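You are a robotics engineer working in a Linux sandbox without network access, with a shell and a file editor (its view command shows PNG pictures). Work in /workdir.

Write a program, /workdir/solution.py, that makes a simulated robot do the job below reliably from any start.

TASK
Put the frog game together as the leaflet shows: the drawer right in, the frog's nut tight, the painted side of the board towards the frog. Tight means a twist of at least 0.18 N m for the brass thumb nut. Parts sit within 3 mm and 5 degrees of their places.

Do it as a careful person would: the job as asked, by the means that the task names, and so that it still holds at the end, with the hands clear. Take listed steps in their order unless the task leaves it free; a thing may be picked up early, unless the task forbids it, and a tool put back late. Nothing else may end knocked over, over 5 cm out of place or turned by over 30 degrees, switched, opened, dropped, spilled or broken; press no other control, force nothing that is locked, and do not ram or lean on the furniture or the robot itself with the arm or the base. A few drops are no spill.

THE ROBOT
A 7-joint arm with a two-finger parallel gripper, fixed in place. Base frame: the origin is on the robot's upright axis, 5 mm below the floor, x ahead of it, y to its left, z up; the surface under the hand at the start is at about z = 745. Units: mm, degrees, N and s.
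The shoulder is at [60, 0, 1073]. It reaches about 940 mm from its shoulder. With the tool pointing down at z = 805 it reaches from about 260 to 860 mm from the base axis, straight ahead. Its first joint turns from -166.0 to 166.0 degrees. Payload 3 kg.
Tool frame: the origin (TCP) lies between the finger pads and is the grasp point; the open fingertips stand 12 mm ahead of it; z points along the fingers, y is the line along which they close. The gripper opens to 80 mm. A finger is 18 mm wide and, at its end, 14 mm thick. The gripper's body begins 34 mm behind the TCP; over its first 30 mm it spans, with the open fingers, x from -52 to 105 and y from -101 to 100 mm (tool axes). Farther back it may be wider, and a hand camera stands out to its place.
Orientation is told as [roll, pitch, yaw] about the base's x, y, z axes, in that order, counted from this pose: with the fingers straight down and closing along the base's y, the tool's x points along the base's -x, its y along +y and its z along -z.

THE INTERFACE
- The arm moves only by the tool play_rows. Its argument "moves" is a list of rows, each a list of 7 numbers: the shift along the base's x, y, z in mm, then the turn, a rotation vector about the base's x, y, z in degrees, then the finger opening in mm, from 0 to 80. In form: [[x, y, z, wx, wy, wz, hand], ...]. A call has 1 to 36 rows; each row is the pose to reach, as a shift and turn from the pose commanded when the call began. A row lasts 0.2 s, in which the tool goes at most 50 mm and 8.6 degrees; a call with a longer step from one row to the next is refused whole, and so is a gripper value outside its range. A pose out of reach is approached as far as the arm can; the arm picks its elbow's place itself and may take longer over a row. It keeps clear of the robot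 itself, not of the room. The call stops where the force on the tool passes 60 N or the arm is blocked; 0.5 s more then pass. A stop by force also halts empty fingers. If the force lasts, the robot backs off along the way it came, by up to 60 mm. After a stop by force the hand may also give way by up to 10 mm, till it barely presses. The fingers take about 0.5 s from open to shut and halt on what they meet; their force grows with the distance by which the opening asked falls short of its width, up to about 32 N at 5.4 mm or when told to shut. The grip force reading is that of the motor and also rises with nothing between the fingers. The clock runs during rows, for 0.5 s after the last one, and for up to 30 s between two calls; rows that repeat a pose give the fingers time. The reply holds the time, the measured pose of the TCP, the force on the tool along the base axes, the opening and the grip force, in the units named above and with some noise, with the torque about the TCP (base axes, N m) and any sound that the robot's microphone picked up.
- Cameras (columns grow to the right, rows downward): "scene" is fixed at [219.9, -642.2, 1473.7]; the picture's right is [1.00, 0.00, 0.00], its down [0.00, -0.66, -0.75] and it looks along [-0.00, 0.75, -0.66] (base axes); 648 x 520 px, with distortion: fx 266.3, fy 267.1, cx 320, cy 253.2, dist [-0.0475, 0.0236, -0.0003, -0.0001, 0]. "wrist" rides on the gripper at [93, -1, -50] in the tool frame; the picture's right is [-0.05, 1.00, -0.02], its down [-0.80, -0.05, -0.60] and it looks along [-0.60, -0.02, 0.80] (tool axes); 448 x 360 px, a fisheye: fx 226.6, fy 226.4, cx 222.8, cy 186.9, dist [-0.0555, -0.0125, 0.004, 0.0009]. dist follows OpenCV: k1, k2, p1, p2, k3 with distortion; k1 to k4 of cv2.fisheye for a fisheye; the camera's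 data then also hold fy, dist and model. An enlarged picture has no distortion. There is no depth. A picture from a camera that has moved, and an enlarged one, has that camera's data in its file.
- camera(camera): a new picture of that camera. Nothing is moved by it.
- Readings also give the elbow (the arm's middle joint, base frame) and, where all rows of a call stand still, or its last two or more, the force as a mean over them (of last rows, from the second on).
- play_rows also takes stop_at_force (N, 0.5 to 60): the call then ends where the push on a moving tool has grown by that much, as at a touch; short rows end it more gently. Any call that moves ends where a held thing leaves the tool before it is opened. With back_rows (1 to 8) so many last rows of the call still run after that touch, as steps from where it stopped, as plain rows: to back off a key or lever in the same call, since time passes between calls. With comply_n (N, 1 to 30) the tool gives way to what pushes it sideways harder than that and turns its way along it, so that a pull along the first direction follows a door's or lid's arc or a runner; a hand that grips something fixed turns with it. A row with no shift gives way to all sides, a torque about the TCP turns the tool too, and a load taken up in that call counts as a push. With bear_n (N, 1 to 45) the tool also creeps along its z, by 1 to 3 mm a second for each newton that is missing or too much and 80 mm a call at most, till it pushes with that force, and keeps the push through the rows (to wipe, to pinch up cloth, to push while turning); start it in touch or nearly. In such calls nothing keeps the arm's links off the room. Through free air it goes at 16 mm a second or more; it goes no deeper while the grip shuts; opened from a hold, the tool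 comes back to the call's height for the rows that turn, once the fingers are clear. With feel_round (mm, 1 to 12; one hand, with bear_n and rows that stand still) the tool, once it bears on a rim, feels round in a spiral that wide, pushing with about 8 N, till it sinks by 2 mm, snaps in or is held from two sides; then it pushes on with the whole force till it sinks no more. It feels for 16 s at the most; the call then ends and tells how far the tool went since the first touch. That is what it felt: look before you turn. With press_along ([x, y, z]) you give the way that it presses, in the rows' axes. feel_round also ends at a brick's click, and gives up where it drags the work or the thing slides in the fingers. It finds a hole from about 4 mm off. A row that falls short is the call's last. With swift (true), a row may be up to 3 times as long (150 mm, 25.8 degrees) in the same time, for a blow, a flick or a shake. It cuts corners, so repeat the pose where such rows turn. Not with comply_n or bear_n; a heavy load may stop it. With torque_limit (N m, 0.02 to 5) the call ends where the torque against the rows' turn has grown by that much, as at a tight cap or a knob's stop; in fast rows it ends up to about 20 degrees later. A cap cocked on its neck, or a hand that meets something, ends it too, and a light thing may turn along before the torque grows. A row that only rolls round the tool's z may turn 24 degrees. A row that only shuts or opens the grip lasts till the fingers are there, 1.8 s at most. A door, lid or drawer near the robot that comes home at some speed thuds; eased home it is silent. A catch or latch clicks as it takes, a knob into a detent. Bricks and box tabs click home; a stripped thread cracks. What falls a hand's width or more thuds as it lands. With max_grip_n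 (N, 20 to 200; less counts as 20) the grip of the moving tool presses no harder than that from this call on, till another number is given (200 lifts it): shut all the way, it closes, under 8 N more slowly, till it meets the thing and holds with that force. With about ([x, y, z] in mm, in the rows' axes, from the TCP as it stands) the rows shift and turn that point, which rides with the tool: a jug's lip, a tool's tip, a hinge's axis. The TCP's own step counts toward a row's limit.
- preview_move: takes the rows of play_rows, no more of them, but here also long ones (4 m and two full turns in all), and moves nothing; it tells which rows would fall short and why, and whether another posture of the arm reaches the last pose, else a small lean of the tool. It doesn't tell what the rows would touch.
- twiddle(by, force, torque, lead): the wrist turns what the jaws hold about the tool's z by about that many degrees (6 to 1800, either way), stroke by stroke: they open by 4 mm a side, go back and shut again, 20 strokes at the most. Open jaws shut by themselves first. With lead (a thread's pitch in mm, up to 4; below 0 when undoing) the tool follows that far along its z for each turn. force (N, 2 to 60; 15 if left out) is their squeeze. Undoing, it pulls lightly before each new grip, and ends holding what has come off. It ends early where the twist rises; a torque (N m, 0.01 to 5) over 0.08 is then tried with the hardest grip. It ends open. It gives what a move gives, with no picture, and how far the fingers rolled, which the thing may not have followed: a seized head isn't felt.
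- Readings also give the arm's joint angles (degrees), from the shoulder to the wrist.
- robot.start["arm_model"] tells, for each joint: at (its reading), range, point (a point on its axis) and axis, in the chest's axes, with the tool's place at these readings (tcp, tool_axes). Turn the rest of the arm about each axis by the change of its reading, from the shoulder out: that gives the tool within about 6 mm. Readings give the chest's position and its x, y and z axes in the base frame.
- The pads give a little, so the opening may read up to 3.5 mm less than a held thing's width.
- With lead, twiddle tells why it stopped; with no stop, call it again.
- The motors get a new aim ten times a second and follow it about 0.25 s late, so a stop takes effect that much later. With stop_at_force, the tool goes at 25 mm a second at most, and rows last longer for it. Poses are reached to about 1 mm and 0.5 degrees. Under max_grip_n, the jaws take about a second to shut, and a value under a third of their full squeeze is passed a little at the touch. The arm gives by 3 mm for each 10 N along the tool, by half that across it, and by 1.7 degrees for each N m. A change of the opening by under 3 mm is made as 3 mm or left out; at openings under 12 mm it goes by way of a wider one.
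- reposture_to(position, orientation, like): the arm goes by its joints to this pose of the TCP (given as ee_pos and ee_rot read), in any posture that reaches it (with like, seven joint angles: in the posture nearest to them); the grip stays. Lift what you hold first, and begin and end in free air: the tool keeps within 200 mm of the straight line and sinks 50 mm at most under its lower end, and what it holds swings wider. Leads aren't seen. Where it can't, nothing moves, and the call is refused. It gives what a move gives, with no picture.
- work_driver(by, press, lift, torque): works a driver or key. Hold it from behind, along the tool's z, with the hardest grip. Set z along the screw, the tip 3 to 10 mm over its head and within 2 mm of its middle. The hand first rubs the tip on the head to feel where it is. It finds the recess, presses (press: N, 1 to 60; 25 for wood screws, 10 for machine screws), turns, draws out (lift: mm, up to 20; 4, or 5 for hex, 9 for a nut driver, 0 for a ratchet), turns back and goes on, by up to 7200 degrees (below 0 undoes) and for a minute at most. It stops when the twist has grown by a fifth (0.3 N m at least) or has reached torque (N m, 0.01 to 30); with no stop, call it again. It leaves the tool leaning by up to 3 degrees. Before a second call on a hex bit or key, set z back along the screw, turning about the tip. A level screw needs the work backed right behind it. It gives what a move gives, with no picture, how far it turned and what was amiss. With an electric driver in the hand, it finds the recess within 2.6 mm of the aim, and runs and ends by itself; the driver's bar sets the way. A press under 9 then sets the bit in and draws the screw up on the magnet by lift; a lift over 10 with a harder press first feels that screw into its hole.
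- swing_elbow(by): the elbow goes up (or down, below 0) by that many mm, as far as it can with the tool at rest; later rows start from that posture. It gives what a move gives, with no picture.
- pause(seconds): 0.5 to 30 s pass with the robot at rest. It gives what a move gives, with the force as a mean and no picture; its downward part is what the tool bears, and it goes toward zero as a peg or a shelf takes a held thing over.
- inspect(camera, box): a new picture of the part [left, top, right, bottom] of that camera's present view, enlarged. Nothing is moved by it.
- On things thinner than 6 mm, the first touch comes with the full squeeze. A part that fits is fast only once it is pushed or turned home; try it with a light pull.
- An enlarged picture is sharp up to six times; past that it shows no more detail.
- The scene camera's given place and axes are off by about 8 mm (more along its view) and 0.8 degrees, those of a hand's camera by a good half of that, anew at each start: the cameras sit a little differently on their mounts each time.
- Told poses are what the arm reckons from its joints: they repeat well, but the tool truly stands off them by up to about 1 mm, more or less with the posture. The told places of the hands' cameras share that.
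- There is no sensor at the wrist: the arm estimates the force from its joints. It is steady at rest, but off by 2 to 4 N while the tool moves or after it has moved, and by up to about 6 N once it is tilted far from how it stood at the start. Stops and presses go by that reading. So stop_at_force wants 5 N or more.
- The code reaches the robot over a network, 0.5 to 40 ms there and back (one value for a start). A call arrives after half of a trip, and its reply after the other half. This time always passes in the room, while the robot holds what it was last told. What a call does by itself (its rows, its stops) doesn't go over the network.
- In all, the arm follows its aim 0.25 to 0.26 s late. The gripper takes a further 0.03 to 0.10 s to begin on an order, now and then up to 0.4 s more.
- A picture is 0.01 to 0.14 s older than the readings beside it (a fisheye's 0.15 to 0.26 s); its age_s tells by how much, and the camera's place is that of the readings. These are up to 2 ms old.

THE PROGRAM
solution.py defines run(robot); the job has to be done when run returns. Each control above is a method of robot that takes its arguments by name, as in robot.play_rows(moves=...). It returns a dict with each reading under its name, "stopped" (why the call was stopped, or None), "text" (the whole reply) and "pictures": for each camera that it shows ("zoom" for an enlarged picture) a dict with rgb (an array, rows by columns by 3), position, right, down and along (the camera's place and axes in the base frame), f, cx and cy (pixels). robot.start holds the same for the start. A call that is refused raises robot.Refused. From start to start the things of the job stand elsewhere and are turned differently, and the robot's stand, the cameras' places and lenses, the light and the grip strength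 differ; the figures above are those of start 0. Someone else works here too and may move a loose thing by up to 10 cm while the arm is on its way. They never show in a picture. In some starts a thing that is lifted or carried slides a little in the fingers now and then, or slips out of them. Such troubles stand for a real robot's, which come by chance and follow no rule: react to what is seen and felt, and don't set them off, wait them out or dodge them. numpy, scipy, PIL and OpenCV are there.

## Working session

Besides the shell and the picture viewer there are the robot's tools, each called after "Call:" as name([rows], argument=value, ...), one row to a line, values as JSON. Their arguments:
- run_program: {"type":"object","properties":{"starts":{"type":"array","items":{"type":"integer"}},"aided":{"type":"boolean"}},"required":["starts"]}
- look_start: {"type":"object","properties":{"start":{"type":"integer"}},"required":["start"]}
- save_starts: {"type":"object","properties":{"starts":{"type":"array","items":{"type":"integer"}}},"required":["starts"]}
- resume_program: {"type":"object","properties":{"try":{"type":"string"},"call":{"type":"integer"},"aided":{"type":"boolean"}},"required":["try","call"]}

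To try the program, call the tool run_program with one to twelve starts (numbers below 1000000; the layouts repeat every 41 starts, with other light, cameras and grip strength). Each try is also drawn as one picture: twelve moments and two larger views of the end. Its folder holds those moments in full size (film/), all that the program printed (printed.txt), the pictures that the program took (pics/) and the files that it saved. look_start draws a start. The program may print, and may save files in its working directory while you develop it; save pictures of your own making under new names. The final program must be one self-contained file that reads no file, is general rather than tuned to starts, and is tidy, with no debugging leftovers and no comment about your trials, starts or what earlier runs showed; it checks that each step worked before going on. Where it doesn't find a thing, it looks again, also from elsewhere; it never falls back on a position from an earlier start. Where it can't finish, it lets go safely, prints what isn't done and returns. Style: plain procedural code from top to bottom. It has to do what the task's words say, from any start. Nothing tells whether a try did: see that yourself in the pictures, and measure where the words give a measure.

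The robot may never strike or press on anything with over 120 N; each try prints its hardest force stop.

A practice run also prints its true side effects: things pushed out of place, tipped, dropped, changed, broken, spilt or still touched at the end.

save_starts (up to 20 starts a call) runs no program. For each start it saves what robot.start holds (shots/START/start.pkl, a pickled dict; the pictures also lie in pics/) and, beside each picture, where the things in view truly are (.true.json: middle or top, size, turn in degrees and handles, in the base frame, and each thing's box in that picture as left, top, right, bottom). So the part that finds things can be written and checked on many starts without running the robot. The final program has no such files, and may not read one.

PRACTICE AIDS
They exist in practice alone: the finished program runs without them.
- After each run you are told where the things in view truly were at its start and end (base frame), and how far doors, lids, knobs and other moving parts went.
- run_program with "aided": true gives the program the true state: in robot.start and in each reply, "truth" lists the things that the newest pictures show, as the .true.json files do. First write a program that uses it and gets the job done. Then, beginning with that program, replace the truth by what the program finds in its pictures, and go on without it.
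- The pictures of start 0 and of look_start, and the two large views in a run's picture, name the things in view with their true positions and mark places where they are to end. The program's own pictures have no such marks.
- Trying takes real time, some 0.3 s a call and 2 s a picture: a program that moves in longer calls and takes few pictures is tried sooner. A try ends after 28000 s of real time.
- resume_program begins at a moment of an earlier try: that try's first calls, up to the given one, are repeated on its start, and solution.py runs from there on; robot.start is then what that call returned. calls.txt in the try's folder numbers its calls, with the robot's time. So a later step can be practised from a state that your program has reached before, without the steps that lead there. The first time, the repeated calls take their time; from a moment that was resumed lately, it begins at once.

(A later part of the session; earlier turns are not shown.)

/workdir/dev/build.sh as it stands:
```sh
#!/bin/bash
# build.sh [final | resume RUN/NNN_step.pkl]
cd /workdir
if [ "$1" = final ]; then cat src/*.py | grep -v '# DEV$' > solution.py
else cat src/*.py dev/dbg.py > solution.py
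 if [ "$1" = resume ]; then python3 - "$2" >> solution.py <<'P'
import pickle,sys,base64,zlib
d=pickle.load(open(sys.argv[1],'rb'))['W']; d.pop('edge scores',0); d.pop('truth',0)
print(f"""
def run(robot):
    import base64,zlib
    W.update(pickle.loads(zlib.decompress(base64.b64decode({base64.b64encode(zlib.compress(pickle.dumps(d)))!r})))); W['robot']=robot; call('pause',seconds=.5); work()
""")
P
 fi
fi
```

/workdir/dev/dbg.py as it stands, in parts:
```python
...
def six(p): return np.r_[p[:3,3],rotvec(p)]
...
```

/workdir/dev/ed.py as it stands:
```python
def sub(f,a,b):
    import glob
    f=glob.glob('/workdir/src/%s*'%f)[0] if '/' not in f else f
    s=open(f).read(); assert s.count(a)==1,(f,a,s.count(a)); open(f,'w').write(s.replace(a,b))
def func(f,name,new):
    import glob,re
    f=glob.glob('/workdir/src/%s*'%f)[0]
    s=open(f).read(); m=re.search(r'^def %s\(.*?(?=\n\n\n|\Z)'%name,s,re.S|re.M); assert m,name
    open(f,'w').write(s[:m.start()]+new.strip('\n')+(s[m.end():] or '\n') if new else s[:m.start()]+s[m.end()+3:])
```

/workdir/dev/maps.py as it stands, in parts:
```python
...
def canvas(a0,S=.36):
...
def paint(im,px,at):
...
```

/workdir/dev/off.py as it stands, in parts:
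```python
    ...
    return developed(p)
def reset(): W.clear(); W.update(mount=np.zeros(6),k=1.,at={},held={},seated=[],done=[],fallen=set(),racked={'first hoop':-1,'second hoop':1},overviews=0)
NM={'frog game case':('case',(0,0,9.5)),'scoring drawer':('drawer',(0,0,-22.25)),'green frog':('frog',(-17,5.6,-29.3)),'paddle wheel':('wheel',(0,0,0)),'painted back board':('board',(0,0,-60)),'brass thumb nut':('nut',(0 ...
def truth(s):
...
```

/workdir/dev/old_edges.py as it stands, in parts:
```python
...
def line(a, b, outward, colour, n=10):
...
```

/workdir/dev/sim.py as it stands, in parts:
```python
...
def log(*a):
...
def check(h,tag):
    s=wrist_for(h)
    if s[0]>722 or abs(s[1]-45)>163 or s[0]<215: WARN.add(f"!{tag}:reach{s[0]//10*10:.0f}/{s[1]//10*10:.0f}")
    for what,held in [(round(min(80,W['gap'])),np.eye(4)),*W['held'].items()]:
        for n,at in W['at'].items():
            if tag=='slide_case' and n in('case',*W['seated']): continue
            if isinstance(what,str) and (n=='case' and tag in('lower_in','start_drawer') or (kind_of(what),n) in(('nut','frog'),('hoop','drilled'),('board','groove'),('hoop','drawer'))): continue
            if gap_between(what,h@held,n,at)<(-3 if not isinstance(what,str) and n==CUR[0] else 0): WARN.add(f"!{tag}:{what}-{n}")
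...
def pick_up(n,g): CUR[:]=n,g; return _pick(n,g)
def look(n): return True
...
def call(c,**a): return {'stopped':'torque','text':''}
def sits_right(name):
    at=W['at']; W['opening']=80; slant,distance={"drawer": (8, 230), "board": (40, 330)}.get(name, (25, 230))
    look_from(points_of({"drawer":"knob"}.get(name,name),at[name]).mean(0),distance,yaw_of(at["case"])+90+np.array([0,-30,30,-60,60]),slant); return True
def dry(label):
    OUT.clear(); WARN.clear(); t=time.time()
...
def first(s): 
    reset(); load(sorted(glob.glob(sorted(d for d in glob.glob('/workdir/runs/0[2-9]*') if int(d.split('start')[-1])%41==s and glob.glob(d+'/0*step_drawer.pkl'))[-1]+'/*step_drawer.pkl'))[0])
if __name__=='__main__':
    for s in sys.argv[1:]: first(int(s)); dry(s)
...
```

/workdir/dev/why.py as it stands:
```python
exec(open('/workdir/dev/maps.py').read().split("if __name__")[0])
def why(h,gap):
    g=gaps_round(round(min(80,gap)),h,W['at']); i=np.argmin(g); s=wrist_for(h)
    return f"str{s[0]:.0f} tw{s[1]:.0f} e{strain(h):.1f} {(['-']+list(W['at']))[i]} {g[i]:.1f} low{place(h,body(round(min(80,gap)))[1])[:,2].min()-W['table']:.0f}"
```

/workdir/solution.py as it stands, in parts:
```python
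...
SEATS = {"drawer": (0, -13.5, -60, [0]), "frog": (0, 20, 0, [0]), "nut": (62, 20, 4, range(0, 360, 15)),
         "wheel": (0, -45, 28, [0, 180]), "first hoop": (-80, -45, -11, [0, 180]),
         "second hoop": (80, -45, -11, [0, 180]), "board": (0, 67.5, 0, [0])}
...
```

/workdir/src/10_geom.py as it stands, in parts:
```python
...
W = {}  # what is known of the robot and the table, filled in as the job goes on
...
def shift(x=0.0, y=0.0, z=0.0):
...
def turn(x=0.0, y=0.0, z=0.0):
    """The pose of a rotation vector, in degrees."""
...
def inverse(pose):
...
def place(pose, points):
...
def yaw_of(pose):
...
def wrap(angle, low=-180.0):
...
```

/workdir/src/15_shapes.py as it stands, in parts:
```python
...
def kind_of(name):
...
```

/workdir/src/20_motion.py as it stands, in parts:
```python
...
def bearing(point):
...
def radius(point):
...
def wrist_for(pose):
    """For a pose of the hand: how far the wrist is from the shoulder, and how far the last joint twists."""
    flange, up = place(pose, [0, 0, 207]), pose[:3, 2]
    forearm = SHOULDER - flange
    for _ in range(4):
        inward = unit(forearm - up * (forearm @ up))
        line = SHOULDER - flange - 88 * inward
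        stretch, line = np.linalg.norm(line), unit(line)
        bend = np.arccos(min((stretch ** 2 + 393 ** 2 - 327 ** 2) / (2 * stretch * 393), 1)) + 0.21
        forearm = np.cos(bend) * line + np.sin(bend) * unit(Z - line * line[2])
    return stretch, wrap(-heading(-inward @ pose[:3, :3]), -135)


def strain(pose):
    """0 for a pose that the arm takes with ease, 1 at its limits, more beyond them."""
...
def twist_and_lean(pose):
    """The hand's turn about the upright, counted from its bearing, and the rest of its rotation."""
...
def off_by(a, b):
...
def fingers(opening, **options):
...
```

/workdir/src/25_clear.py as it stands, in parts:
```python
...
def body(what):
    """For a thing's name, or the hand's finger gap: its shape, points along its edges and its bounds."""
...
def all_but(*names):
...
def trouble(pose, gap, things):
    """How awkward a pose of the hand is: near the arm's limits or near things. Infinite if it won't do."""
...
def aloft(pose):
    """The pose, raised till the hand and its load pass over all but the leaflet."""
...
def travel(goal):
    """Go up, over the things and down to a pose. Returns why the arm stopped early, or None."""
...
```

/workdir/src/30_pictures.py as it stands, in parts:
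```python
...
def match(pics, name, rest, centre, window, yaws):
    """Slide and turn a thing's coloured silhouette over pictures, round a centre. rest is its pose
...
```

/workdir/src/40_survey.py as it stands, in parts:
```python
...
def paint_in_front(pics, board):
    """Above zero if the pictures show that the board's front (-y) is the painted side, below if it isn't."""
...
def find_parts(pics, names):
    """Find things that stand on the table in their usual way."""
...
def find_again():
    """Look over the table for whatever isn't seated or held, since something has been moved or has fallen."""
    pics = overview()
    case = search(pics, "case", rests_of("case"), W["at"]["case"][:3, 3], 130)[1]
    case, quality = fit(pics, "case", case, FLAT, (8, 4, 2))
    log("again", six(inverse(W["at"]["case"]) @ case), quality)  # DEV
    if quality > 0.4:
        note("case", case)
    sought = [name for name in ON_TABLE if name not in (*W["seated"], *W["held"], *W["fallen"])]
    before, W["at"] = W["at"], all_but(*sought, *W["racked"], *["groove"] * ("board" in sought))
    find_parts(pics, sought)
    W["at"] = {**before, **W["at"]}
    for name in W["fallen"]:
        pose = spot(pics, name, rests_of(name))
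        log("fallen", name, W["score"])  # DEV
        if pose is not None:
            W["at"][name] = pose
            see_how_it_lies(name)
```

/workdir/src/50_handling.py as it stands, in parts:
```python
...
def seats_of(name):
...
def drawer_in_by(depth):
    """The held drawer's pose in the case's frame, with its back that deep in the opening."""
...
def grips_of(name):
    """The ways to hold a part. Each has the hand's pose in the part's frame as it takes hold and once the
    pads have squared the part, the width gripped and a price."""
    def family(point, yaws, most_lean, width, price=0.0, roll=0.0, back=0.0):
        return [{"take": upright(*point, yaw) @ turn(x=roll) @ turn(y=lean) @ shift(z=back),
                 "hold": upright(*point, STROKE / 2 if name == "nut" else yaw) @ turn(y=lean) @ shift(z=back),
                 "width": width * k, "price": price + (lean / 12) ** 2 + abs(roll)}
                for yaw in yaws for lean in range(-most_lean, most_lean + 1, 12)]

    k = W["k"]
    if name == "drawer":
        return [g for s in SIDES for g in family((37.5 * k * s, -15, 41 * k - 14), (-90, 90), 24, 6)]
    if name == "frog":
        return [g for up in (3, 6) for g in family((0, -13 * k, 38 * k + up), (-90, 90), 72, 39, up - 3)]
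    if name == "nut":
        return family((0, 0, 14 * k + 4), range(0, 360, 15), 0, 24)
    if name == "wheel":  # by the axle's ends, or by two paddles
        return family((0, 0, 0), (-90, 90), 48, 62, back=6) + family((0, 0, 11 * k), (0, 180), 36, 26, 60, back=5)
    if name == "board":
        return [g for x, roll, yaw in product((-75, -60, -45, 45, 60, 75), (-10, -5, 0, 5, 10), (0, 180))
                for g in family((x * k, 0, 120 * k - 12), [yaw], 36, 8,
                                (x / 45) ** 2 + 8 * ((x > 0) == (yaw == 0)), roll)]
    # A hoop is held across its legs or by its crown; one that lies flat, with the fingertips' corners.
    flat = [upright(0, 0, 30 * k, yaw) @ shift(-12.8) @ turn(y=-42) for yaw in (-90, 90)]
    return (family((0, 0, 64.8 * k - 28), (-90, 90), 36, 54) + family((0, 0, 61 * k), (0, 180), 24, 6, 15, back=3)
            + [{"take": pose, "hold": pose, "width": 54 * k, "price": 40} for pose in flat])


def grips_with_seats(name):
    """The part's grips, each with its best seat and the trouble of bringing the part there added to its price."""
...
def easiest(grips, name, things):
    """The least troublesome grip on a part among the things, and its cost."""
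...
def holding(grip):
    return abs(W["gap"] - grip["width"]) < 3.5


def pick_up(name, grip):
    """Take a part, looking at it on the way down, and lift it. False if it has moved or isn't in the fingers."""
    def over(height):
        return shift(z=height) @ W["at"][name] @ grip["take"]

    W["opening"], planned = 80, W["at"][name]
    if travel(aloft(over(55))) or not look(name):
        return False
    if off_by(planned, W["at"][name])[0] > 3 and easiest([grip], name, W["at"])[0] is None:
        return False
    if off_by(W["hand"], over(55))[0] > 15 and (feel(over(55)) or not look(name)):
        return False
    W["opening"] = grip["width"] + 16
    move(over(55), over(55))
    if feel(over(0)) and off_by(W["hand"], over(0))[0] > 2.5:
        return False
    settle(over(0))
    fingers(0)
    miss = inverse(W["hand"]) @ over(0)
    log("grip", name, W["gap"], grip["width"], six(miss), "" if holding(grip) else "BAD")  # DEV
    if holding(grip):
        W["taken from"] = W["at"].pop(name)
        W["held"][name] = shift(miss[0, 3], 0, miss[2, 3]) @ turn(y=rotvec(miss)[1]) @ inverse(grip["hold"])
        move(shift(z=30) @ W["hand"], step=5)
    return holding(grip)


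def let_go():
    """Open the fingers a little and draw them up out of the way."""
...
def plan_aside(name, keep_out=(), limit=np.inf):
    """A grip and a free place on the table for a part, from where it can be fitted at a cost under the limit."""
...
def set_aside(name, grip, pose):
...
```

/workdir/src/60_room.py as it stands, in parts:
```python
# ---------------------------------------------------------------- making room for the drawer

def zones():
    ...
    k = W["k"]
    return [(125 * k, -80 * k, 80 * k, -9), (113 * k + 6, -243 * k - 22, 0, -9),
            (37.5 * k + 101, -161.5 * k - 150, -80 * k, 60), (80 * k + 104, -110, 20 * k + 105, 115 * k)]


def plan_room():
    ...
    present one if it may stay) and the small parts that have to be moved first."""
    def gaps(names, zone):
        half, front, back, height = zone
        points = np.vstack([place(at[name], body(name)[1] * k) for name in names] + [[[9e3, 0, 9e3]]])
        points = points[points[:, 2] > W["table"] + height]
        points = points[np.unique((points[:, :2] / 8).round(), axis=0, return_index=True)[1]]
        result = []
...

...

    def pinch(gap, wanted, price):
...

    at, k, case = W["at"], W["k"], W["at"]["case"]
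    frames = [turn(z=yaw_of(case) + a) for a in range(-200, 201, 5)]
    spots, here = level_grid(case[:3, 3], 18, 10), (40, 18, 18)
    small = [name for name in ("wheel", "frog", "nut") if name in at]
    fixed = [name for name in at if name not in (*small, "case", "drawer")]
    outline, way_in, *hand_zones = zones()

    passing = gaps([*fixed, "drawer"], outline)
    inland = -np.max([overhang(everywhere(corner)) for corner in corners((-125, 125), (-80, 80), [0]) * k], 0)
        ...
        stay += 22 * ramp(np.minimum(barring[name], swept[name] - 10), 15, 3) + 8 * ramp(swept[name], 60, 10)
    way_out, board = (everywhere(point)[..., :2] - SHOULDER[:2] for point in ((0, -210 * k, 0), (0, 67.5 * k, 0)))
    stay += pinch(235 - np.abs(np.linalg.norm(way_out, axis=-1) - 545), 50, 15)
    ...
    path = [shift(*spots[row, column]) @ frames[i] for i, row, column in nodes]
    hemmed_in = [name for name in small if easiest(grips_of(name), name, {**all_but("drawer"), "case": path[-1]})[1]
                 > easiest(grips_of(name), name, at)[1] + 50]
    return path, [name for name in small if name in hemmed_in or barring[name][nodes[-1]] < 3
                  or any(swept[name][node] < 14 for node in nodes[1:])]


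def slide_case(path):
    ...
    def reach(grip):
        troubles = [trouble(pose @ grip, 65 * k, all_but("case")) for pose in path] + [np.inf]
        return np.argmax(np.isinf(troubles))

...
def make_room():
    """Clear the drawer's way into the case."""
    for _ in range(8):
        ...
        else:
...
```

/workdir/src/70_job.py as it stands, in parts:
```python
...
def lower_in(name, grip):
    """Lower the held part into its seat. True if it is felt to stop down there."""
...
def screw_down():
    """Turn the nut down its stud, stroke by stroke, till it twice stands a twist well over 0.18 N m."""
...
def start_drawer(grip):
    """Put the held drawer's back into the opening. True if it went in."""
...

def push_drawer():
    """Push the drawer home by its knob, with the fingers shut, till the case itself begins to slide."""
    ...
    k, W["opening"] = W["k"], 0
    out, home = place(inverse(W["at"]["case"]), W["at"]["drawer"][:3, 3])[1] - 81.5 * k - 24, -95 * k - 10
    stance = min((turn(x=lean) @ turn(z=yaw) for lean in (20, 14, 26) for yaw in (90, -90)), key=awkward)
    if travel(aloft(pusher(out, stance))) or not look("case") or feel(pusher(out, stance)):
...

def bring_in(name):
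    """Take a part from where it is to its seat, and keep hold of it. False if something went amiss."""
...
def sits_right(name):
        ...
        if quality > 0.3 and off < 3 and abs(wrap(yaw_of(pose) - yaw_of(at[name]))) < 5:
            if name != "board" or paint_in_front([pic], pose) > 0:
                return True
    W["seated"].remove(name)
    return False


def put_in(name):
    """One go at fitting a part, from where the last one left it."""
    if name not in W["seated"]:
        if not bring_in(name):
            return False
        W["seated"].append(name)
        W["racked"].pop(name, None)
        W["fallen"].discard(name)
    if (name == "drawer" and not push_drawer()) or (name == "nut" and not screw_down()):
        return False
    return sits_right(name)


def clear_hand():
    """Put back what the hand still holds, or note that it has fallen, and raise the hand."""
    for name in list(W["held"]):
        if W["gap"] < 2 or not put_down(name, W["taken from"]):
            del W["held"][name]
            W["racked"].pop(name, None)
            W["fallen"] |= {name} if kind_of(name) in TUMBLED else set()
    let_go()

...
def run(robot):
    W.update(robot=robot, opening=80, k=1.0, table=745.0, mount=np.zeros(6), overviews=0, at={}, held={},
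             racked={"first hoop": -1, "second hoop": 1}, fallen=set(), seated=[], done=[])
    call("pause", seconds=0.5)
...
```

```bash
cd /workdir && cat dev/maps.py && python3 - <<'P'
exec(open('/workdir/dev/ed.py').read())
sub('/workdir/dev/sim.py',"if tag=='slide_case' and n in('case',*W['seated']): continue","if tag in('slide_case','let_go') and n in('case',*W['seated']): continue")
P
cat > /tmp/t.py <<'P'
import sys; sys.argv=['x']
exec(open('/workdir/dev/sim.py').read().split("if __name__=='__main__'")[0])
first(6); dry('6')
b=W['at']['board']; print('board',six(b),radius(b[:3,3]),bearing(b[:3,3]),'case',six(W['at']['case']),radius(W['at']['case'][:3,3]),bearing(W['at']['case'][:3,3]))
gs=grips_with_seats('board')
for side in (1,-1):
    G=[g for g in gs if side*g['hold'][1,1]>0]
    print('side',side,'seat ok',sum(g['price']<np.inf for g in G),'start ok',sum(trouble(b@g['take'],24,W['at'])<np.inf for g in G))
    for g in G:
        if trouble(b@g['take'],24,W['at'])<np.inf: print(six(g['take']),why(b@g['take'],24),'|',why(W['at']['case']@g['seat']@g['hold'],17))
P
python3 /tmp/t.py | head -50
```

```text
exec(open('/workdir/dev/off.py').read())
COL={'red':(200,60,40),'deck':(40,140,110),'white':(255,255,255),'hole':(0,0,0),'wood':(210,170,110),'any':(150,150,150),'yellow':(240,220,0),'brass':(200,160,30),'green':(60,200,40),'blue':(40,80,230)}
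def canvas(a0,S=.36):
    im=np.full((int(800*S),int(1250*S),3),70,np.uint8)
    def px(P):
        q=place(turn(z=-a0)@shift(-60),np.c_[np.asarray(P)[:,:2],np.zeros(len(P))]); return np.stack([(625-q[:,1])*S,(1050-q[:,0])*S],1)
    for r in (400,600,800): cv2.polylines(im,[px([polar(a0+a,r,0) for a in range(-80,81,4)]).astype(np.int32)],False,(100,100,100))
    return im,px
def paint(im,px,at):
    for n,p in at.items():
        for c,v,_ in sorted(shape_of(n),key=lambda s:s[1][:,2].max()): fill(im,px(place(p,v*W['k'])),COL.get(c,(255,255,255)))
def layout(s):
    o,k,tb=truth(s); W['k']=k; W['table']=tb; o.pop('hoop'); o={'groove':o['board']@shift(z=-6*k),**o}; return o
if __name__=='__main__':
    ims=[]
    for s in range(int(sys.argv[1]),int(sys.argv[2])):
        reset(); o=layout(s); k=W['k']; im,px=canvas(bearing(o['case'][:3,3])); paint(im,px,o)
        cv2.polylines(im,[px(place(o['case'],k*np.array([[-113,-80,0],[113,-80,0],[113,-250,0],[-113,-250,0]]))).astype(np.int32)],True,(255,0,255))
        cv2.putText(im,f"{s} b{bearing(o['case'][:3,3]):.0f} k{k:.2f}",(4,16),0,.5,(255,255,255)); ims.append(im)
    cam.W('/tmp/a.png',cam.tile(ims,4))
6 9s slide6 drawer:1 frog:1 nut:6 wheel:5 first:9 second:7 board:inf AMISS !slide_case:reach600/-130 !slide_case:reach600/-140 !slide_case:reach600/210 !slide_case:reach610/-130
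board [930.29 134.28 748.67  -0.    -0.   118.07] 880.5913378995764 8.771283969006985 case [555.01 366.54 811.71   0.     0.    62.85] 615.9388360961048 36.518980178335134
side 1 seat ok 210 start ok 0
side -1 seat ok 145 start ok 0
```

```bash
cd /workdir && cat > /tmp/t.py <<'P'
import sys; sys.argv=['x']
exec(open('/workdir/dev/sim.py').read().split("if __name__=='__main__'")[0])
first(6); 
b=W['at']['board']; k=W['k']; print(k, six(W['at']['leaflet']/1), W['table'])
gs=grips_of('board')
gs.sort(key=lambda g:strain(b@g['take']))
for g in gs[:14]: print(six(g['take']),why(b@g['take'],24))
im,px=canvas(W['middle'],.5); paint(im,px,W['at']); cam.W('/tmp/a.png',im)
for s in range(41):
    o,k,tb=truth(s); b=o['board']; ends=place(b,[[-75,0,0],[75,0,0]])
    if radius(b[:3,3])>790: print(s,round(radius(b[:3,3])),[round(radius(e)) for e in ends],round(wrap(yaw_of(b)-bearing(b[:3,3]))))
P
python3 /tmp/t.py | head -50
```

```text
1.000760937887216 [802.83 467.97 742.66   0.     0.   -54.58] 742.6623441691718
[ 75.06   0.   108.09  -9.85  23.94  -2.09] str725 tw89 e1.3 board 5.2 low95
[ 75.06   0.   108.09  36.86  15.17 173.4 ] str725 tw-91 e1.3 board 5.2 low95
[ 75.06   0.   108.09  -9.67  35.91  -3.14] str725 tw80 e1.3 board 4.5 low94
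[ 75.06   0.   108.09  54.48  14.67 167.68] str725 tw-100 e1.3 board 4.5 low76
[ 60.05   0.   108.09  -9.67  35.91  -3.14] str727 tw81 e1.4 board 2.4 low94
[ 60.05   0.   108.09  54.48  14.67 167.68] str727 tw-99 e1.4 board 2.4 low76
[ 60.05   0.   108.09  -9.85  23.94  -2.09] str728 tw90 e1.4 board 5.2 low95
[ 60.05   0.   108.09  36.86  15.17 173.4 ] str728 tw-90 e1.4 board 5.2 low95
[ 75.06   0.   108.09  -9.96  11.97  -1.05] str729 tw98 e1.5 board 5.4 low96
[ 75.06   0.   108.09  18.64  15.51 177.31] str729 tw-82 e1.5 board 5.4 low96
[ 45.03   0.   108.09  -9.67  35.91  -3.14] str730 tw82 e1.5 board -2.2 low94
[ 45.03   0.   108.09  54.48  14.67 167.68] str730 tw-98 e1.5 board 2.4 low76
[ 45.03   0.   108.09  -9.85  23.94  -2.09] str731 tw91 e1.5 board 5.2 low95
[ 45.03   0.   108.09  36.86  15.17 173.4 ] str731 tw-89 e1.5 board 5.2 low95
1 807 [867, 749] 142
5 806 [804, 815] 86
6 880 [908, 859] 109
7 837 [843, 838] 92
12 805 [805, 812] 87
16 865 [906, 829] 121
20 795 [837, 758] 122
25 816 [853, 783] 118
27 824 [866, 786] 122
33 871 [936, 808] 149
35 813 [835, 796] 105
40 813 [815, 819] 88
```

View /tmp/a.png

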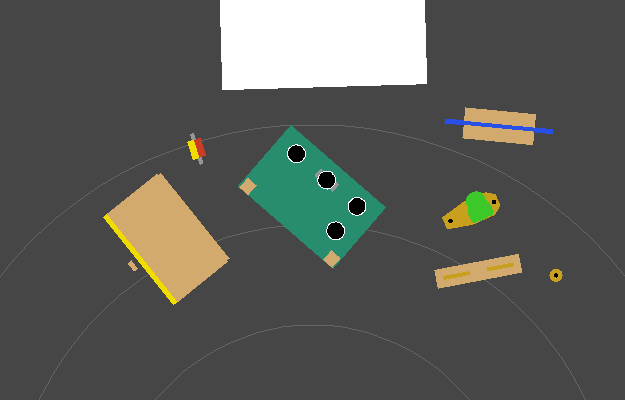

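```bash
cd /workdir && grep -H "grip board\|plan board\|held_board" runs/02*/log.txt | cut -c6-170; python3 -c "
import sys; sys.path.insert(0,'dev'); import cam
for t in cam.truth(6): print({k:v for k,v in t.items() if k in('name','centre','size','yaw')})"
```

```text
020_start0/log.txt:[469] plan board 2.93 (array([ 48.02,   0.  , 116.04,   0.  ,   0.  , 180.  ]), np.float64(0.0))
020_start0/log.txt:[479] grip board 8.50 8.54 [ 0.37 -0.32  0.16  0.06  0.09 -0.2 ]
020_start0/log.txt:[483] 483_held_board [ 0.13 -0.02 -0.69 -0.   -0.08  0.01] 0.85
020_start0/log.txt:[489] 489_held_board [-0.81  0.07  1.02  0.   -0.14 -0.01] 0.70
020_start13/log.txt:[330] plan board 2.69 (array([ 47.63,   0.  , 115.01,   0.  ,   0.  , 180.  ]), np.float64(0.0))
020_start13/log.txt:[340] grip board 8.40 8.47 [ 0.01 -0.34  0.14  0.13  0.1   0.21]
020_start13/log.txt:[344] 344_held_board [ 0.69  0.01 -1.25 -0.    0.09 -0.  ] 0.87
020_start13/log.txt:[350] 350_held_board [ 0.29  0.   -0.53 -0.    0.02 -0.  ] 0.86
020_start5/log.txt:[385] plan board 10.11 (array([ 44.99,   0.  , 107.98,   0.  ,   7.85, 179.83]), np.float64(0.0))
020_start5/log.txt:[393] grip board 7.70 8.00 [-0.15 -0.4  -1.72  0.12  0.    0.07]
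020_start5/log.txt:[397] 397_held_board [ 0.25 -0.    0.67  0.    0.39 -0.  ] 0.48
020_start5/log.txt:[403] 403_held_board [-0.02  0.04  0.21  0.    0.05 -0.01] 0.49
021_start9/log.txt:[585] plan board 2.00 (array([ 48.,   0., 116.,   0.,   0., 180.]), np.float64(0.0))
021_start9/log.txt:[594] grip board 8.40 8.53 [-0.19  0.09 -0.09  0.1   0.1  -0.04]
021_start9/log.txt:[598] 598_held_board [-0.25 -0.    1.09  0.   -3.79  0.  ] 0.54
021_start9/log.txt:[604] 604_held_board [-0.32  0.05  1.3   0.01 -1.86 -0.01] 0.42
021_start9/log.txt:[613] 613_held_board [-0.35  0.04  1.68 -0.    1.17 -0.01] 0.42
021_start9/log.txt:[622] 622_held_board [-0.03 -0.04  1.61 -0.   -0.81  0.01] 0.47
021_start9/log.txt:[630] 630_held_board [-0.24  0.01  2.44  0.    0.11 -0.  ] 0.47
021_start9/log.txt:[640] 640_held_board [-0.12 -0.03 -0.45  0.    3.63  0.  ] 0.54
{'name': 'frog game case', 'centre': [604.0, 367.0, 801.0], 'size': [250.0, 160.0, 119.0], 'yaw': 83.0}
{'name': 'scoring drawer', 'centre': [365.0, 565.0, 764.0], 'size': [224.0, 163.0, 45.0], 'yaw': -107.0}
{'name': 'green frog', 'centre': [760.0, 90.0, 771.0], 'size': [115.0, 59.0, 59.0], 'yaw': 148.0}
{'name': 'paddle wheel', 'centre': [557.0, 613.0, 754.0], 'size': [62.0, 26.0, 26.0], 'yaw': 52.0}
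{'name': 'painted back board', 'centre': [930.0, 135.0, 807.0], 'size': [216.0, 8.0, 120.0], 'yaw': 118.0}
{'name': 'brass hoop', 'centre': [634.0, 41.0, 780.0], 'size': [54.0, 6.0, 65.0], 'yaw': 135.0}
{'name': 'brass hoop', 'centre': [698.0, -23.0, 780.0], 'size': [54.0, 6.0, 65.0], 'yaw': 135.0}
{'name': 'brass thumb nut', 'centre': [746.0, -125.0, 748.0], 'size': [25.0, 25.0, 14.0], 'yaw': 23.0}
{'name': 'drilled block', 'centre': [666.0, 9.0, 750.0], 'size': [170.0, 36.0, 18.0], 'yaw': -45.0}
```

```bash
cd /workdir && python3 - <<'P'
exec(open('/workdir/dev/ed.py').read())
sub('/workdir/dev/sim.py',"+'/*step_drawer.pkl'))[0])\n","+'/*step_drawer.pkl'))[0]); W['joints']=[0]*6+[-wrist_for(W['hand'])[1]]\n")
sub('50',"(-10, -5, 0, 5, 10)","range(-15, 16, 5)")
sub('50','return abs(W["gap"] - grip["width"]) < 3.5','return -3.5 < W["gap"] - grip["width"] < 6')
P
python3 dev/sim.py 0 3 6 9 13 2
```

```text
0 9s aside-wheel(16) drawer:2 frog:1 nut:7 wheel:2 first:7 second:6 board:3 !look_from:reach390/-130 !look_from:reach400/-130 !look_from:reach400/-140 !look_from:reach400/220 !look_from:reach410/200 !look_from:reach410/210 !push_drawer:reach370/210
3 8s slide10 drawer:2 frog:1 nut:10 wheel:4 first:15 second:14 board:2
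6 8s slide9 drawer:1 frog:2 nut:6 wheel:5 first:9 second:7 board:inf AMISS
9 11s aside-wheel(16) slide14 drawer:7 frog:1 nut:7 wheel:3 first:7 second:6 board:2
13 8s slide15 drawer:1 frog:1 nut:7 wheel:2 first:7 second:7 board:3 !look_from:reach430/-130 !look_from:reach440/-140 !look_from:reach440/220 !look_from:reach450/200 !look_from:reach450/210
2 6s aside-drawer(16) drawer:2 frog:1 nut:6 aside-wheel(0) wheel:inf AMISS
```

View /tmp/a.png

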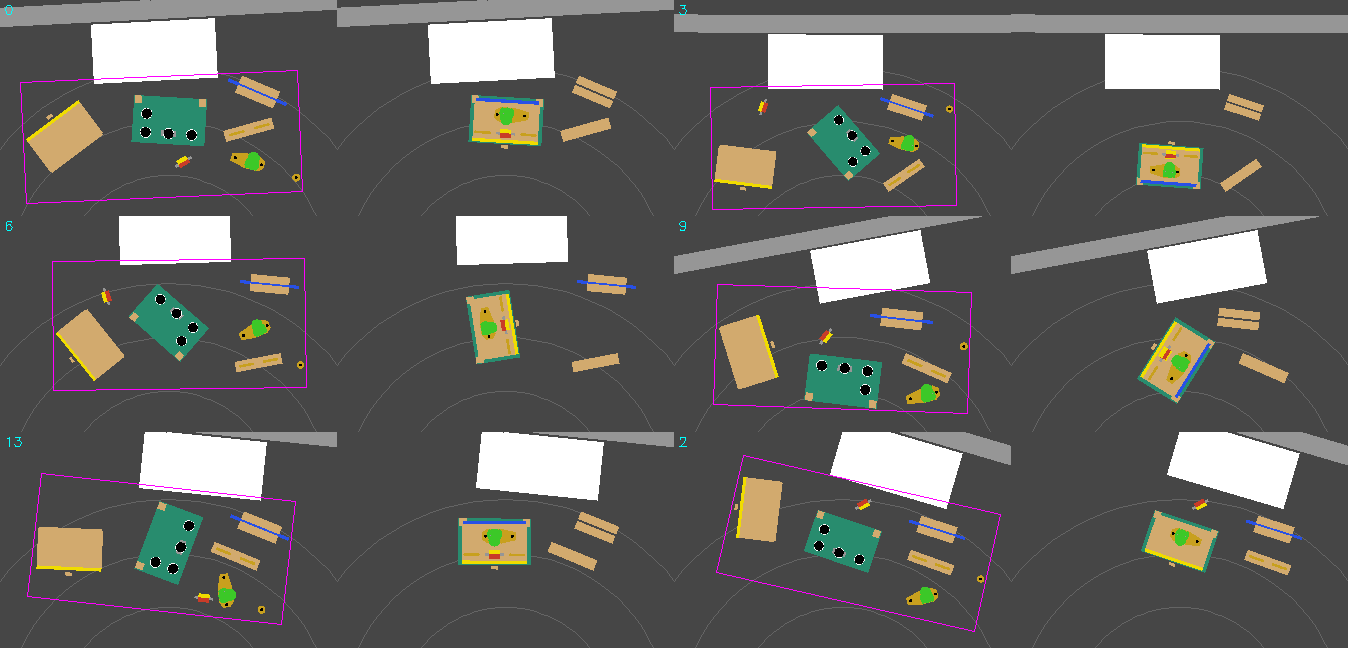

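```bash
cd /workdir && cat > /tmp/t.py <<'P'
import sys; sys.argv=['x']
exec(open('/workdir/dev/sim.py').read().split("if __name__=='__main__'")[0])
first(6); dry('6')
b=W['at']['board']
gs=grips_with_seats('board')
gs.sort(key=lambda g:strain(b@g['take']))
for g in gs[:10]: print(six(g['take']),why(b@g['take'],24),'|',why(W['at']['case']@g['seat']@g['hold'],17))
_arc=arc
def arc(a,b,h,p=0):
    r=_arc(a,b,h,p); tw=np.array([wrist_for(x)[1] for x in r])
    if np.abs(tw-45).max()>160: print('arc',six(a),six(b),W['joints'][6],twist_and_lean(a),twist_and_lean(b),tw.round())
    return r
first(13); dry('13')
first(0); dry('0')
first(2); w=W['at']['wheel']; gs=grips_of('wheel'); gs.sort(key=lambda g:strain(w@g['take']))
for g in gs[:14]: print(six(g['take']),why(w@g['take'],g['width']+16))
P
python3 /tmp/t.py | head -50
```

```text
6 8s slide9 drawer:1 frog:2 nut:6 wheel:5 first:9 second:7 board:inf AMISS
[ 75.06   0.   108.09 -14.78  23.86  -3.14] str713 tw83 e0.9 board 3.7 low93 | str722 tw-1 e1.2 - 20.0 low162
[ 75.06   0.   108.09  36.48  22.59 171.61] str713 tw-97 e0.9 board 3.7 low93 | str722 tw179 e1.2 - 20.0 low162
[ 75.06   0.   108.09 -14.5   35.79  -4.71] str715 tw72 e1.0 board 3.6 low92 | str768 tw-1 e2.8 - 20.0 low162
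[ 75.06   0.   108.09  53.77  21.79 165.5 ] str715 tw-108 e1.0 board 3.6 low76 | str768 tw179 e2.8 - 20.0 low142
[ 75.06   0.   108.09 -14.95  11.93  -1.57] str715 tw96 e1.0 board 4.0 low94 | str675 tw-1 e0.0 - 20.0 low163
[ 75.06   0.   108.09  18.49  23.17 175.96] str715 tw-84 e1.0 board 4.0 low94 | str675 tw179 e0.3 - 20.0 low163
[ 60.05   0.   108.09 -14.78  23.86  -3.14] str715 tw85 e1.0 board 3.7 low93 | str708 tw-1 e0.8 - 20.0 low162
[ 60.05   0.   108.09  36.48  22.59 171.61] str715 tw-95 e1.0 board 3.7 low93 | str708 tw179 e0.8 - 20.0 low162
[ 60.05   0.   108.09 -14.5   35.79  -4.71] str717 tw74 e1.1 board 2.1 low92 | str753 tw-1 e2.3 - 20.0 low162
[ 60.05   0.   108.09  53.77  21.79 165.5 ] str717 tw-106 e1.1 board 2.1 low76 | str753 tw179 e2.3 - 20.0 low142
arc [360.73 424.76 783.02   8.6  -18.75  48.78] [405.38 461.38 930.18 -11.26  24.54  48.41] -184.84462986131507 (np.float64(354.5922641592159), array([ -1.88, -19.91,  -0.  ])) (np.float64(-3.8894306263993315), array([ 1.78, 26.13, -0.  ])) [ -15.  -20.  -25.  -30.  -35.  -41.  -46.  -52.  -58.  -63.  -69.  -75.  -81.  -87.  -92.  -98. -104. -110. -116. -122. -128. -134.  220.  214.  208.  202.  196.  190.
  184.  178.  172.  166.  160.  154.  148.  142.  136.  130.  124.  118.  112.  106.  100.   94.   88.   82.   76.   70.   64.   58.   52.   46.   40.   34.   27.   21.
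   15.    9.    3.   -3.   -3.]
13 8s slide15 drawer:1 frog:1 nut:7 wheel:2 first:7 second:7 board:3 !look_from:reach430/-130 !look_from:reach440/-140 !look_from:reach440/220 !look_from:reach450/200 !look_from:reach450/210
arc [462.83 256.95 780.3    4.91 -19.59  27.87] [509.4  290.23 922.    -7.23  28.81  27.54] -180.94397885949354 (np.float64(355.6292586346585), array([ -1.52, -19.94,   0.  ])) (np.float64(-4.693242183846365), array([ 2.41, 29.31,  0.  ])) [ -17.  -20.  -24.  -29.  -34.  -39.  -45.  -50.  -56.  -62.  -68.  -73.  -79.  -85.  -91.  -97. -103. -109. -115. -121. -127. -133.  221.  215.  209.  203.  197.  191.
  185.  179.  173.  167.  161.  155.  149.  143.  137.  131.  125.  119.  112.  106.  100.   94.   88.   82.   76.   70.   64.   58.   52.   46.   40.   33.   27.   21.
   15.    9.    3.   -3.   -3.]
0 9s aside-wheel(16) drawer:2 frog:1 nut:7 wheel:2 first:7 second:6 board:3 !look_from:reach390/-130 !look_from:reach400/-130 !look_from:reach400/-140 !look_from:reach400/220 !look_from:reach410/200 !look_from:reach410/210 !push_drawer:reach370/210
[ -0.     4.46   4.01 -37.5  -37.5  -84.22] str658 tw124 e0.0 case -54.0 low-43
[ -0.     3.53   4.85 -28.19 -28.19 -86.76] str656 tw95 e0.0 case -37.7 low-18
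[ -0.     2.44   5.48 -18.82 -18.82 -88.56] str656 tw61 e0.0 case -21.1 low3
[ -0.     1.25   5.87  -9.42  -9.42 -89.64] str676 tw42 e0.0 case -18.3 low5
[  0.     4.46   4.01 -37.5   37.5   84.22] str658 tw-56 e0.0 case -54.0 low2
[ 2.03  0.   15.46  0.   24.    0.  ] str673 tw97 e0.0 case -13.5 low13
[ 2.94  0.   14.93  0.   36.    0.  ] str668 tw79 e0.0 case -18.1 low12
[ 1.04  0.   15.78  0.   12.    0.  ] str686 tw113 e0.0 case -9.0 low15
[  1.04  -0.    15.78  18.82  -0.   179.01] str686 tw-67 e0.0 case -14.1 low15
[  2.03  -0.    15.46  37.42  -0.   176.07] str673 tw-83 e0.1 case -25.7 low13
[  0.     3.53   4.85 -28.19  28.19  86.76] str656 tw-85 e0.2 case -37.7 low2
[  2.94  -0.    14.93  55.62  -0.   171.19] str668 tw-101 e0.7 case -25.6 low-8
[ 0.    0.   15.89  0.    0.    0.  ] str706 tw124 e0.7 case -5.6 low17
[  0.     0.    15.89   0.     0.   180.  ] str706 tw-56 e0.7 case -5.6 low17
```

```bash
cd /workdir && python3 - <<'P'
exec(open('/workdir/dev/ed.py').read())
sub('20',"""        forearm = np.cos(bend)""","""        bend = min(bend, 0.8 - np.arcsin(line[2]))  # the elbow swings aside before the wrist would flip
        forearm = np.cos(bend)""")
sub('50',"range(-15, 16, 5)","range(-18, 19, 6)")
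sub('50',"""        W["taken from"] = W["at"].pop(name)
""","""        W["taken from"] = W["at"].pop(name)
        W["seated"].discard(name)
""")
sub('60','''    return [(125 * k, -80 * k, 80 * k, -9), (113 * k + 6, -243 * k - 22, 0, -9),
            (37.5 * k + 101, -161.5 * k - 150, -80 * k, 60), (80 * k + 104, -110, 20 * k + 105, 115 * k)]''',
'''    return [(125 * k, -80 * k, 80 * k, -9), (113 * k + 6, -243 * k - 22, 0, past - 9),
            (37.5 * k + 101, -161.5 * k - 150, -80 * k, past + 60), (80 * k + 104, -110, 20 * k + 105, 115 * k)]''')
sub('60','''    k = W["k"]
    return [(125''','''    k, past = W["k"], 1000 * ("drawer" in W["seated"])
    return [(125''')
sub('60','''    def gaps(names, zone):
        half, front, back, height = zone
        points = np.vstack([place(at[name], body(name)[1] * k) for name in names] + [[[9e3, 0, 9e3]]])
''','''    def gaps(names, zone, *more):
        half, front, back, height = zone
        points = np.vstack([*(place(at[name], body(name)[1] * k) for name in names), *more, [9e3, 0, 9e3]])
''')
sub('60','''    at, k, case = W["at"], W["k"], W["at"]["case"]
    frames = [turn''','''    def grasp(name, case_pose):
        return easiest(grips_of(name), name, {**all_but("drawer", *W["seated"]), "case": case_pose})

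    at, k, case = all_but("case", *W["seated"]), W["k"], W["at"]["case"]
    frames = [turn''')
sub('60','''if name not in (*small, "case", "drawer")]''','''if name not in (*small, "drawer")]''')
sub('60','''passing = gaps([*fixed, "drawer"], outline)''','''passing = gaps(set(at) - set(small), outline)''')
sub('60','''    way_out, board = (every''','''    for name in (set(at) & set(SEATS)) - {"drawer"}:
        grip, ease = grasp(name, shift(z=-999))
        if grasp(name, case)[1] > ease + 50:  # the case has to make way for the hand
            hand = place(at[name] @ grip["take"], body(80)[1])
            stay += pinch(gaps([], outline, hand[hand[:, 2] < W["table"] + 130 * k]), 20, 20)
            toll += 300 * (gaps([name], outline) < min(14, gaps([name], outline)[here]))
    way_out, board = (every''')
sub('60','''    hemmed_in = [name for name in small if easiest(grips_of(name), name, {**all_but("drawer"), "case": path[-1]})[1]
                 > easiest(grips_of(name), name, at)[1] + 50]
    return path, [name for name in small if name in hemmed_in or barring[name][nodes[-1]] < 3
                  or any(swept[name][node] < 14 for node in nodes[1:])]''','''    return path, [name for name in small
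                  if barring[name][nodes[-1]] < 3 or grasp(name, path[-1])[1] > grasp(name, case)[1] + 50
                  or any(swept[name][node] < min(14, swept[name][here]) for node in nodes)]''')
sub('60','''65 * k, all_but("case"))''','''65 * k, all_but("case", *W["seated"]))''')
sub('60','''"""Clear the drawer's way into the case."""''','''"""Clear the drawer's way into the case, and the hand's way to the parts."""''')
sub('60',"making room for the drawer","making room")

sub('70','''    out, home = place(inverse(W["at"]["case"]), W["at"]["drawer"][:3, 3])[1] - 81.5 * k - 24, -95 * k - 10
''','''    out, home = min(drawer_depth(), 55) - 243 * k - 24, -95 * k - 10
''')
sub('70','''def push_drawer():''','''def drawer_depth():
    """How far the drawer, as last seen, is in its opening; 0 if it isn't."""
    pose = inverse(W["at"]["case"] @ drawer_in_by(0)) @ W["at"]["drawer"]
    return pose[1, 3] if abs(pose[0, 3]) < 15 and abs(yaw_of(pose)) < 8 and 0 < pose[1, 3] < 200 else 0


def push_drawer():''')
func('70','bring_in','''
def choose_grip(name):
    """A grip that does from where a part lies to its seat, after making room or laying it anew. None if it fails."""
    hemmed_in = easiest(grips_of(name), name, W["at"])[0] is None and "first hoop" not in W["seated"]
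    if (name == "drawer" or hemmed_in) and not make_room():
        return None
    grip, cost = easiest(grips_with_seats(name), name, W["at"])
    plan = cost > 60 and name not in ("board", *W["racked"]) and plan_aside(name, limit=cost - 30)
    if plan:
        if not set_aside(name, *plan):
            return None
        grip, cost = easiest(grips_with_seats(name), name, W["at"])
    log("plan", name, cost, grip and (six(grip["take"]), yaw_of(grip["seat"])))  # DEV
    return grip


def bring_in(name):
    """Take a part from where it is to its seat; the nut stays in the fingers. False if something went amiss."""
    grip = choose_grip(name)
    if grip is None:
        return False
    if name == "drawer":  # when held it hides the case from the camera, so the case is measured before and after
        if travel(aloft(W["at"]["case"] @ grip["seat"] @ grip["hold"])) or not look("case"):
            return False
        if not pick_up(name, grip) or not start_drawer(grip):
            return False
        let_go()
        return look("case") and drawer_depth() > 10
    if not pick_up(name, grip) or not lower_in(name, grip):
        return False
    if name != "nut":
        let_go()
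    W["held"].clear()
    W["at"][name] = W["at"]["case"] @ grip["seat"]
    return True
''')
sub('70','''            if name != "board" or paint_in_front([pic], pose) > 0:
                return True
    W["seated"].remove(name)
    return False''','''            if name == "board" and paint_in_front([pic], pose) < 0:
                W["at"]["board"] = pose @ turn(z=180)
                return False
            return True
    give_up_for_lost(name)
    return False''')
sub('70','''def sits_right(name):
    """Look whether a part is in its seat, from up to three sides."""
    at, W["opening"] = W["at"], 80
''','''def give_up_for_lost(name):
    """Have a part sought on the table next time, in any way that it may lie."""
    W["seated"].discard(name)
    W["held"].pop(name, None)
    W["racked"].pop(name, None)
    if kind_of(name) in TUMBLED:
        W["fallen"].add(name)


def sits_right(name):
    """Look whether a part is in its seat, from up to three sides."""
    at, W["opening"] = W["at"], 80
''')
func('70','put_in','''
def put_in(name):
    """One go at fitting a part, from where the last one left it."""
    if name not in W["at"]:
        return False
    on_stud = name == "nut" and off_by(W["at"]["nut"], W["at"]["case"] @ seats_of("nut")[0])[0] < 10
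    if not (on_stud or (name == "drawer" and drawer_depth() > 10) or bring_in(name)):
        return False
    W["seated"].add(name)
    W["racked"].pop(name, None)
    W["fallen"].discard(name)
    if name == "drawer":
        return push_drawer() and sits_right(name)
    if name == "nut":
        return screw_down() or (sits_right(name) and screw_down())
    return sits_right(name)
''')
sub('70','''            del W["held"][name]
            W["racked"].pop(name, None)
            W["fallen"] |= {name} if kind_of(name) in TUMBLED else set()
''','''            give_up_for_lost(name)
''')
sub('70',"seated=[], done","seated=set(), done")
sub('40','''    before, W["at"] = W["at"], all_but(*sought, *W["racked"], *["groove"] * ("board" in sought))
    find_parts(pics, sought)
    W["at"] = {**before, **W["at"]}
''','''    before = {name: W["at"].pop(name) for name in (*sought, *W["racked"], *["groove"] * ("board" in sought))
              if name in W["at"]}
    find_parts(pics, sought)
    W["at"].update({**before, **W["at"]})
''')
sub('/workdir/dev/sim.py',"W['joints']=[0]*6+[-wrist_for(W['hand'])[1]]\nif","W['joints']=[0]*6+[-wrist_for(W['hand'])[1]]; W['seated']=set()\nif")
sub('/workdir/dev/off.py',"seated=[]","seated=set()")
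sub('/workdir/dev/lg.py',"""            m=re.match(r'\\[\\d+\\] sits (.*) True (\\S+) (\\S+)',l)
            if m and float(m[2])<2 and (float(m[3])<2 or m[1]=='nut'): continue
""","""            m=re.match(r'\\[\\d+\\] sits (\\D+) (\\S+) (\\S+) (\\S+)',l)
            if m and float(m[2])>0.5 and float(m[3])<1.5: continue
            m=re.match(r'\\[\\d+\\] pushed (\\S+)',l)
            if m and -4.5<float(m[1])<-2: continue
            m=re.match(r'\\[\\d+\\] twiddled (\\S+)',l)
            if m and (float(m[1])==0 or 4.6<float(m[1])<6.2): continue
""")
P
python3 dev/sim.py 0 1 2 3 4 5 6 7 8 9 10 11 12 13 14 16
```

```text
0 10s aside-wheel(16) drawer:2 frog:1 nut:7 wheel:2 first:7 second:6 board:3
1 6s drawer:11 frog:1 nut:7 wheel:16 first:8 second:8 board:2
2 10s slide5 aside-drawer(16) drawer:1 frog:1 nut:6 wheel:3 first:9 second:8 board:2
3 9s slide10 drawer:2 frog:1 nut:10 wheel:4 first:15 second:14 board:2
4 9s slide16 drawer:8 frog:2 nut:6 wheel:3 first:12 second:10 board:3
5 9s slide20 drawer:7 frog:1 nut:6 wheel:12 first:9 second:7 board:10
6 10s slide9 drawer:1 frog:2 nut:6 wheel:5 first:9 second:7 board:29 !pick_up:8-board
7 10s aside-wheel(16) drawer:1 aside-frog(16) frog:1 nut:6 wheel:1 first:8 second:6 board:19
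8 9s slide4 drawer:11 frog:1 nut:7 wheel:2 first:7 second:6 board:2
9 12s aside-wheel(16) slide14 drawer:7 frog:1 nut:7 wheel:3 first:7 second:6 board:2
10 14s aside-frog(16) slide9 drawer:8 frog:1 nut:7 wheel:12 first:8 second:7 board:2
11 11s slide6 drawer:8 frog:3 nut:6 wheel:3 first:10 second:11 board:2
12 11s slide15 aside-drawer(16) drawer:6 frog:2 nut:6 wheel:1 first:9 second:8 board:10
13 11s slide15 drawer:1 frog:1 nut:7 wheel:2 first:7 second:7 board:3
14 10s slide13 drawer:1 frog:1 nut:7 wheel:2 first:7 second:6 board:2
16 10s slide10 drawer:7 frog:1 nut:7 wheel:3 first:9 second:6 board:12
```

```bash
cd /workdir && dev/build.sh && python3 -m pyflakes solution.py | head
```

```text
python3.13: No module named pyflakes
```

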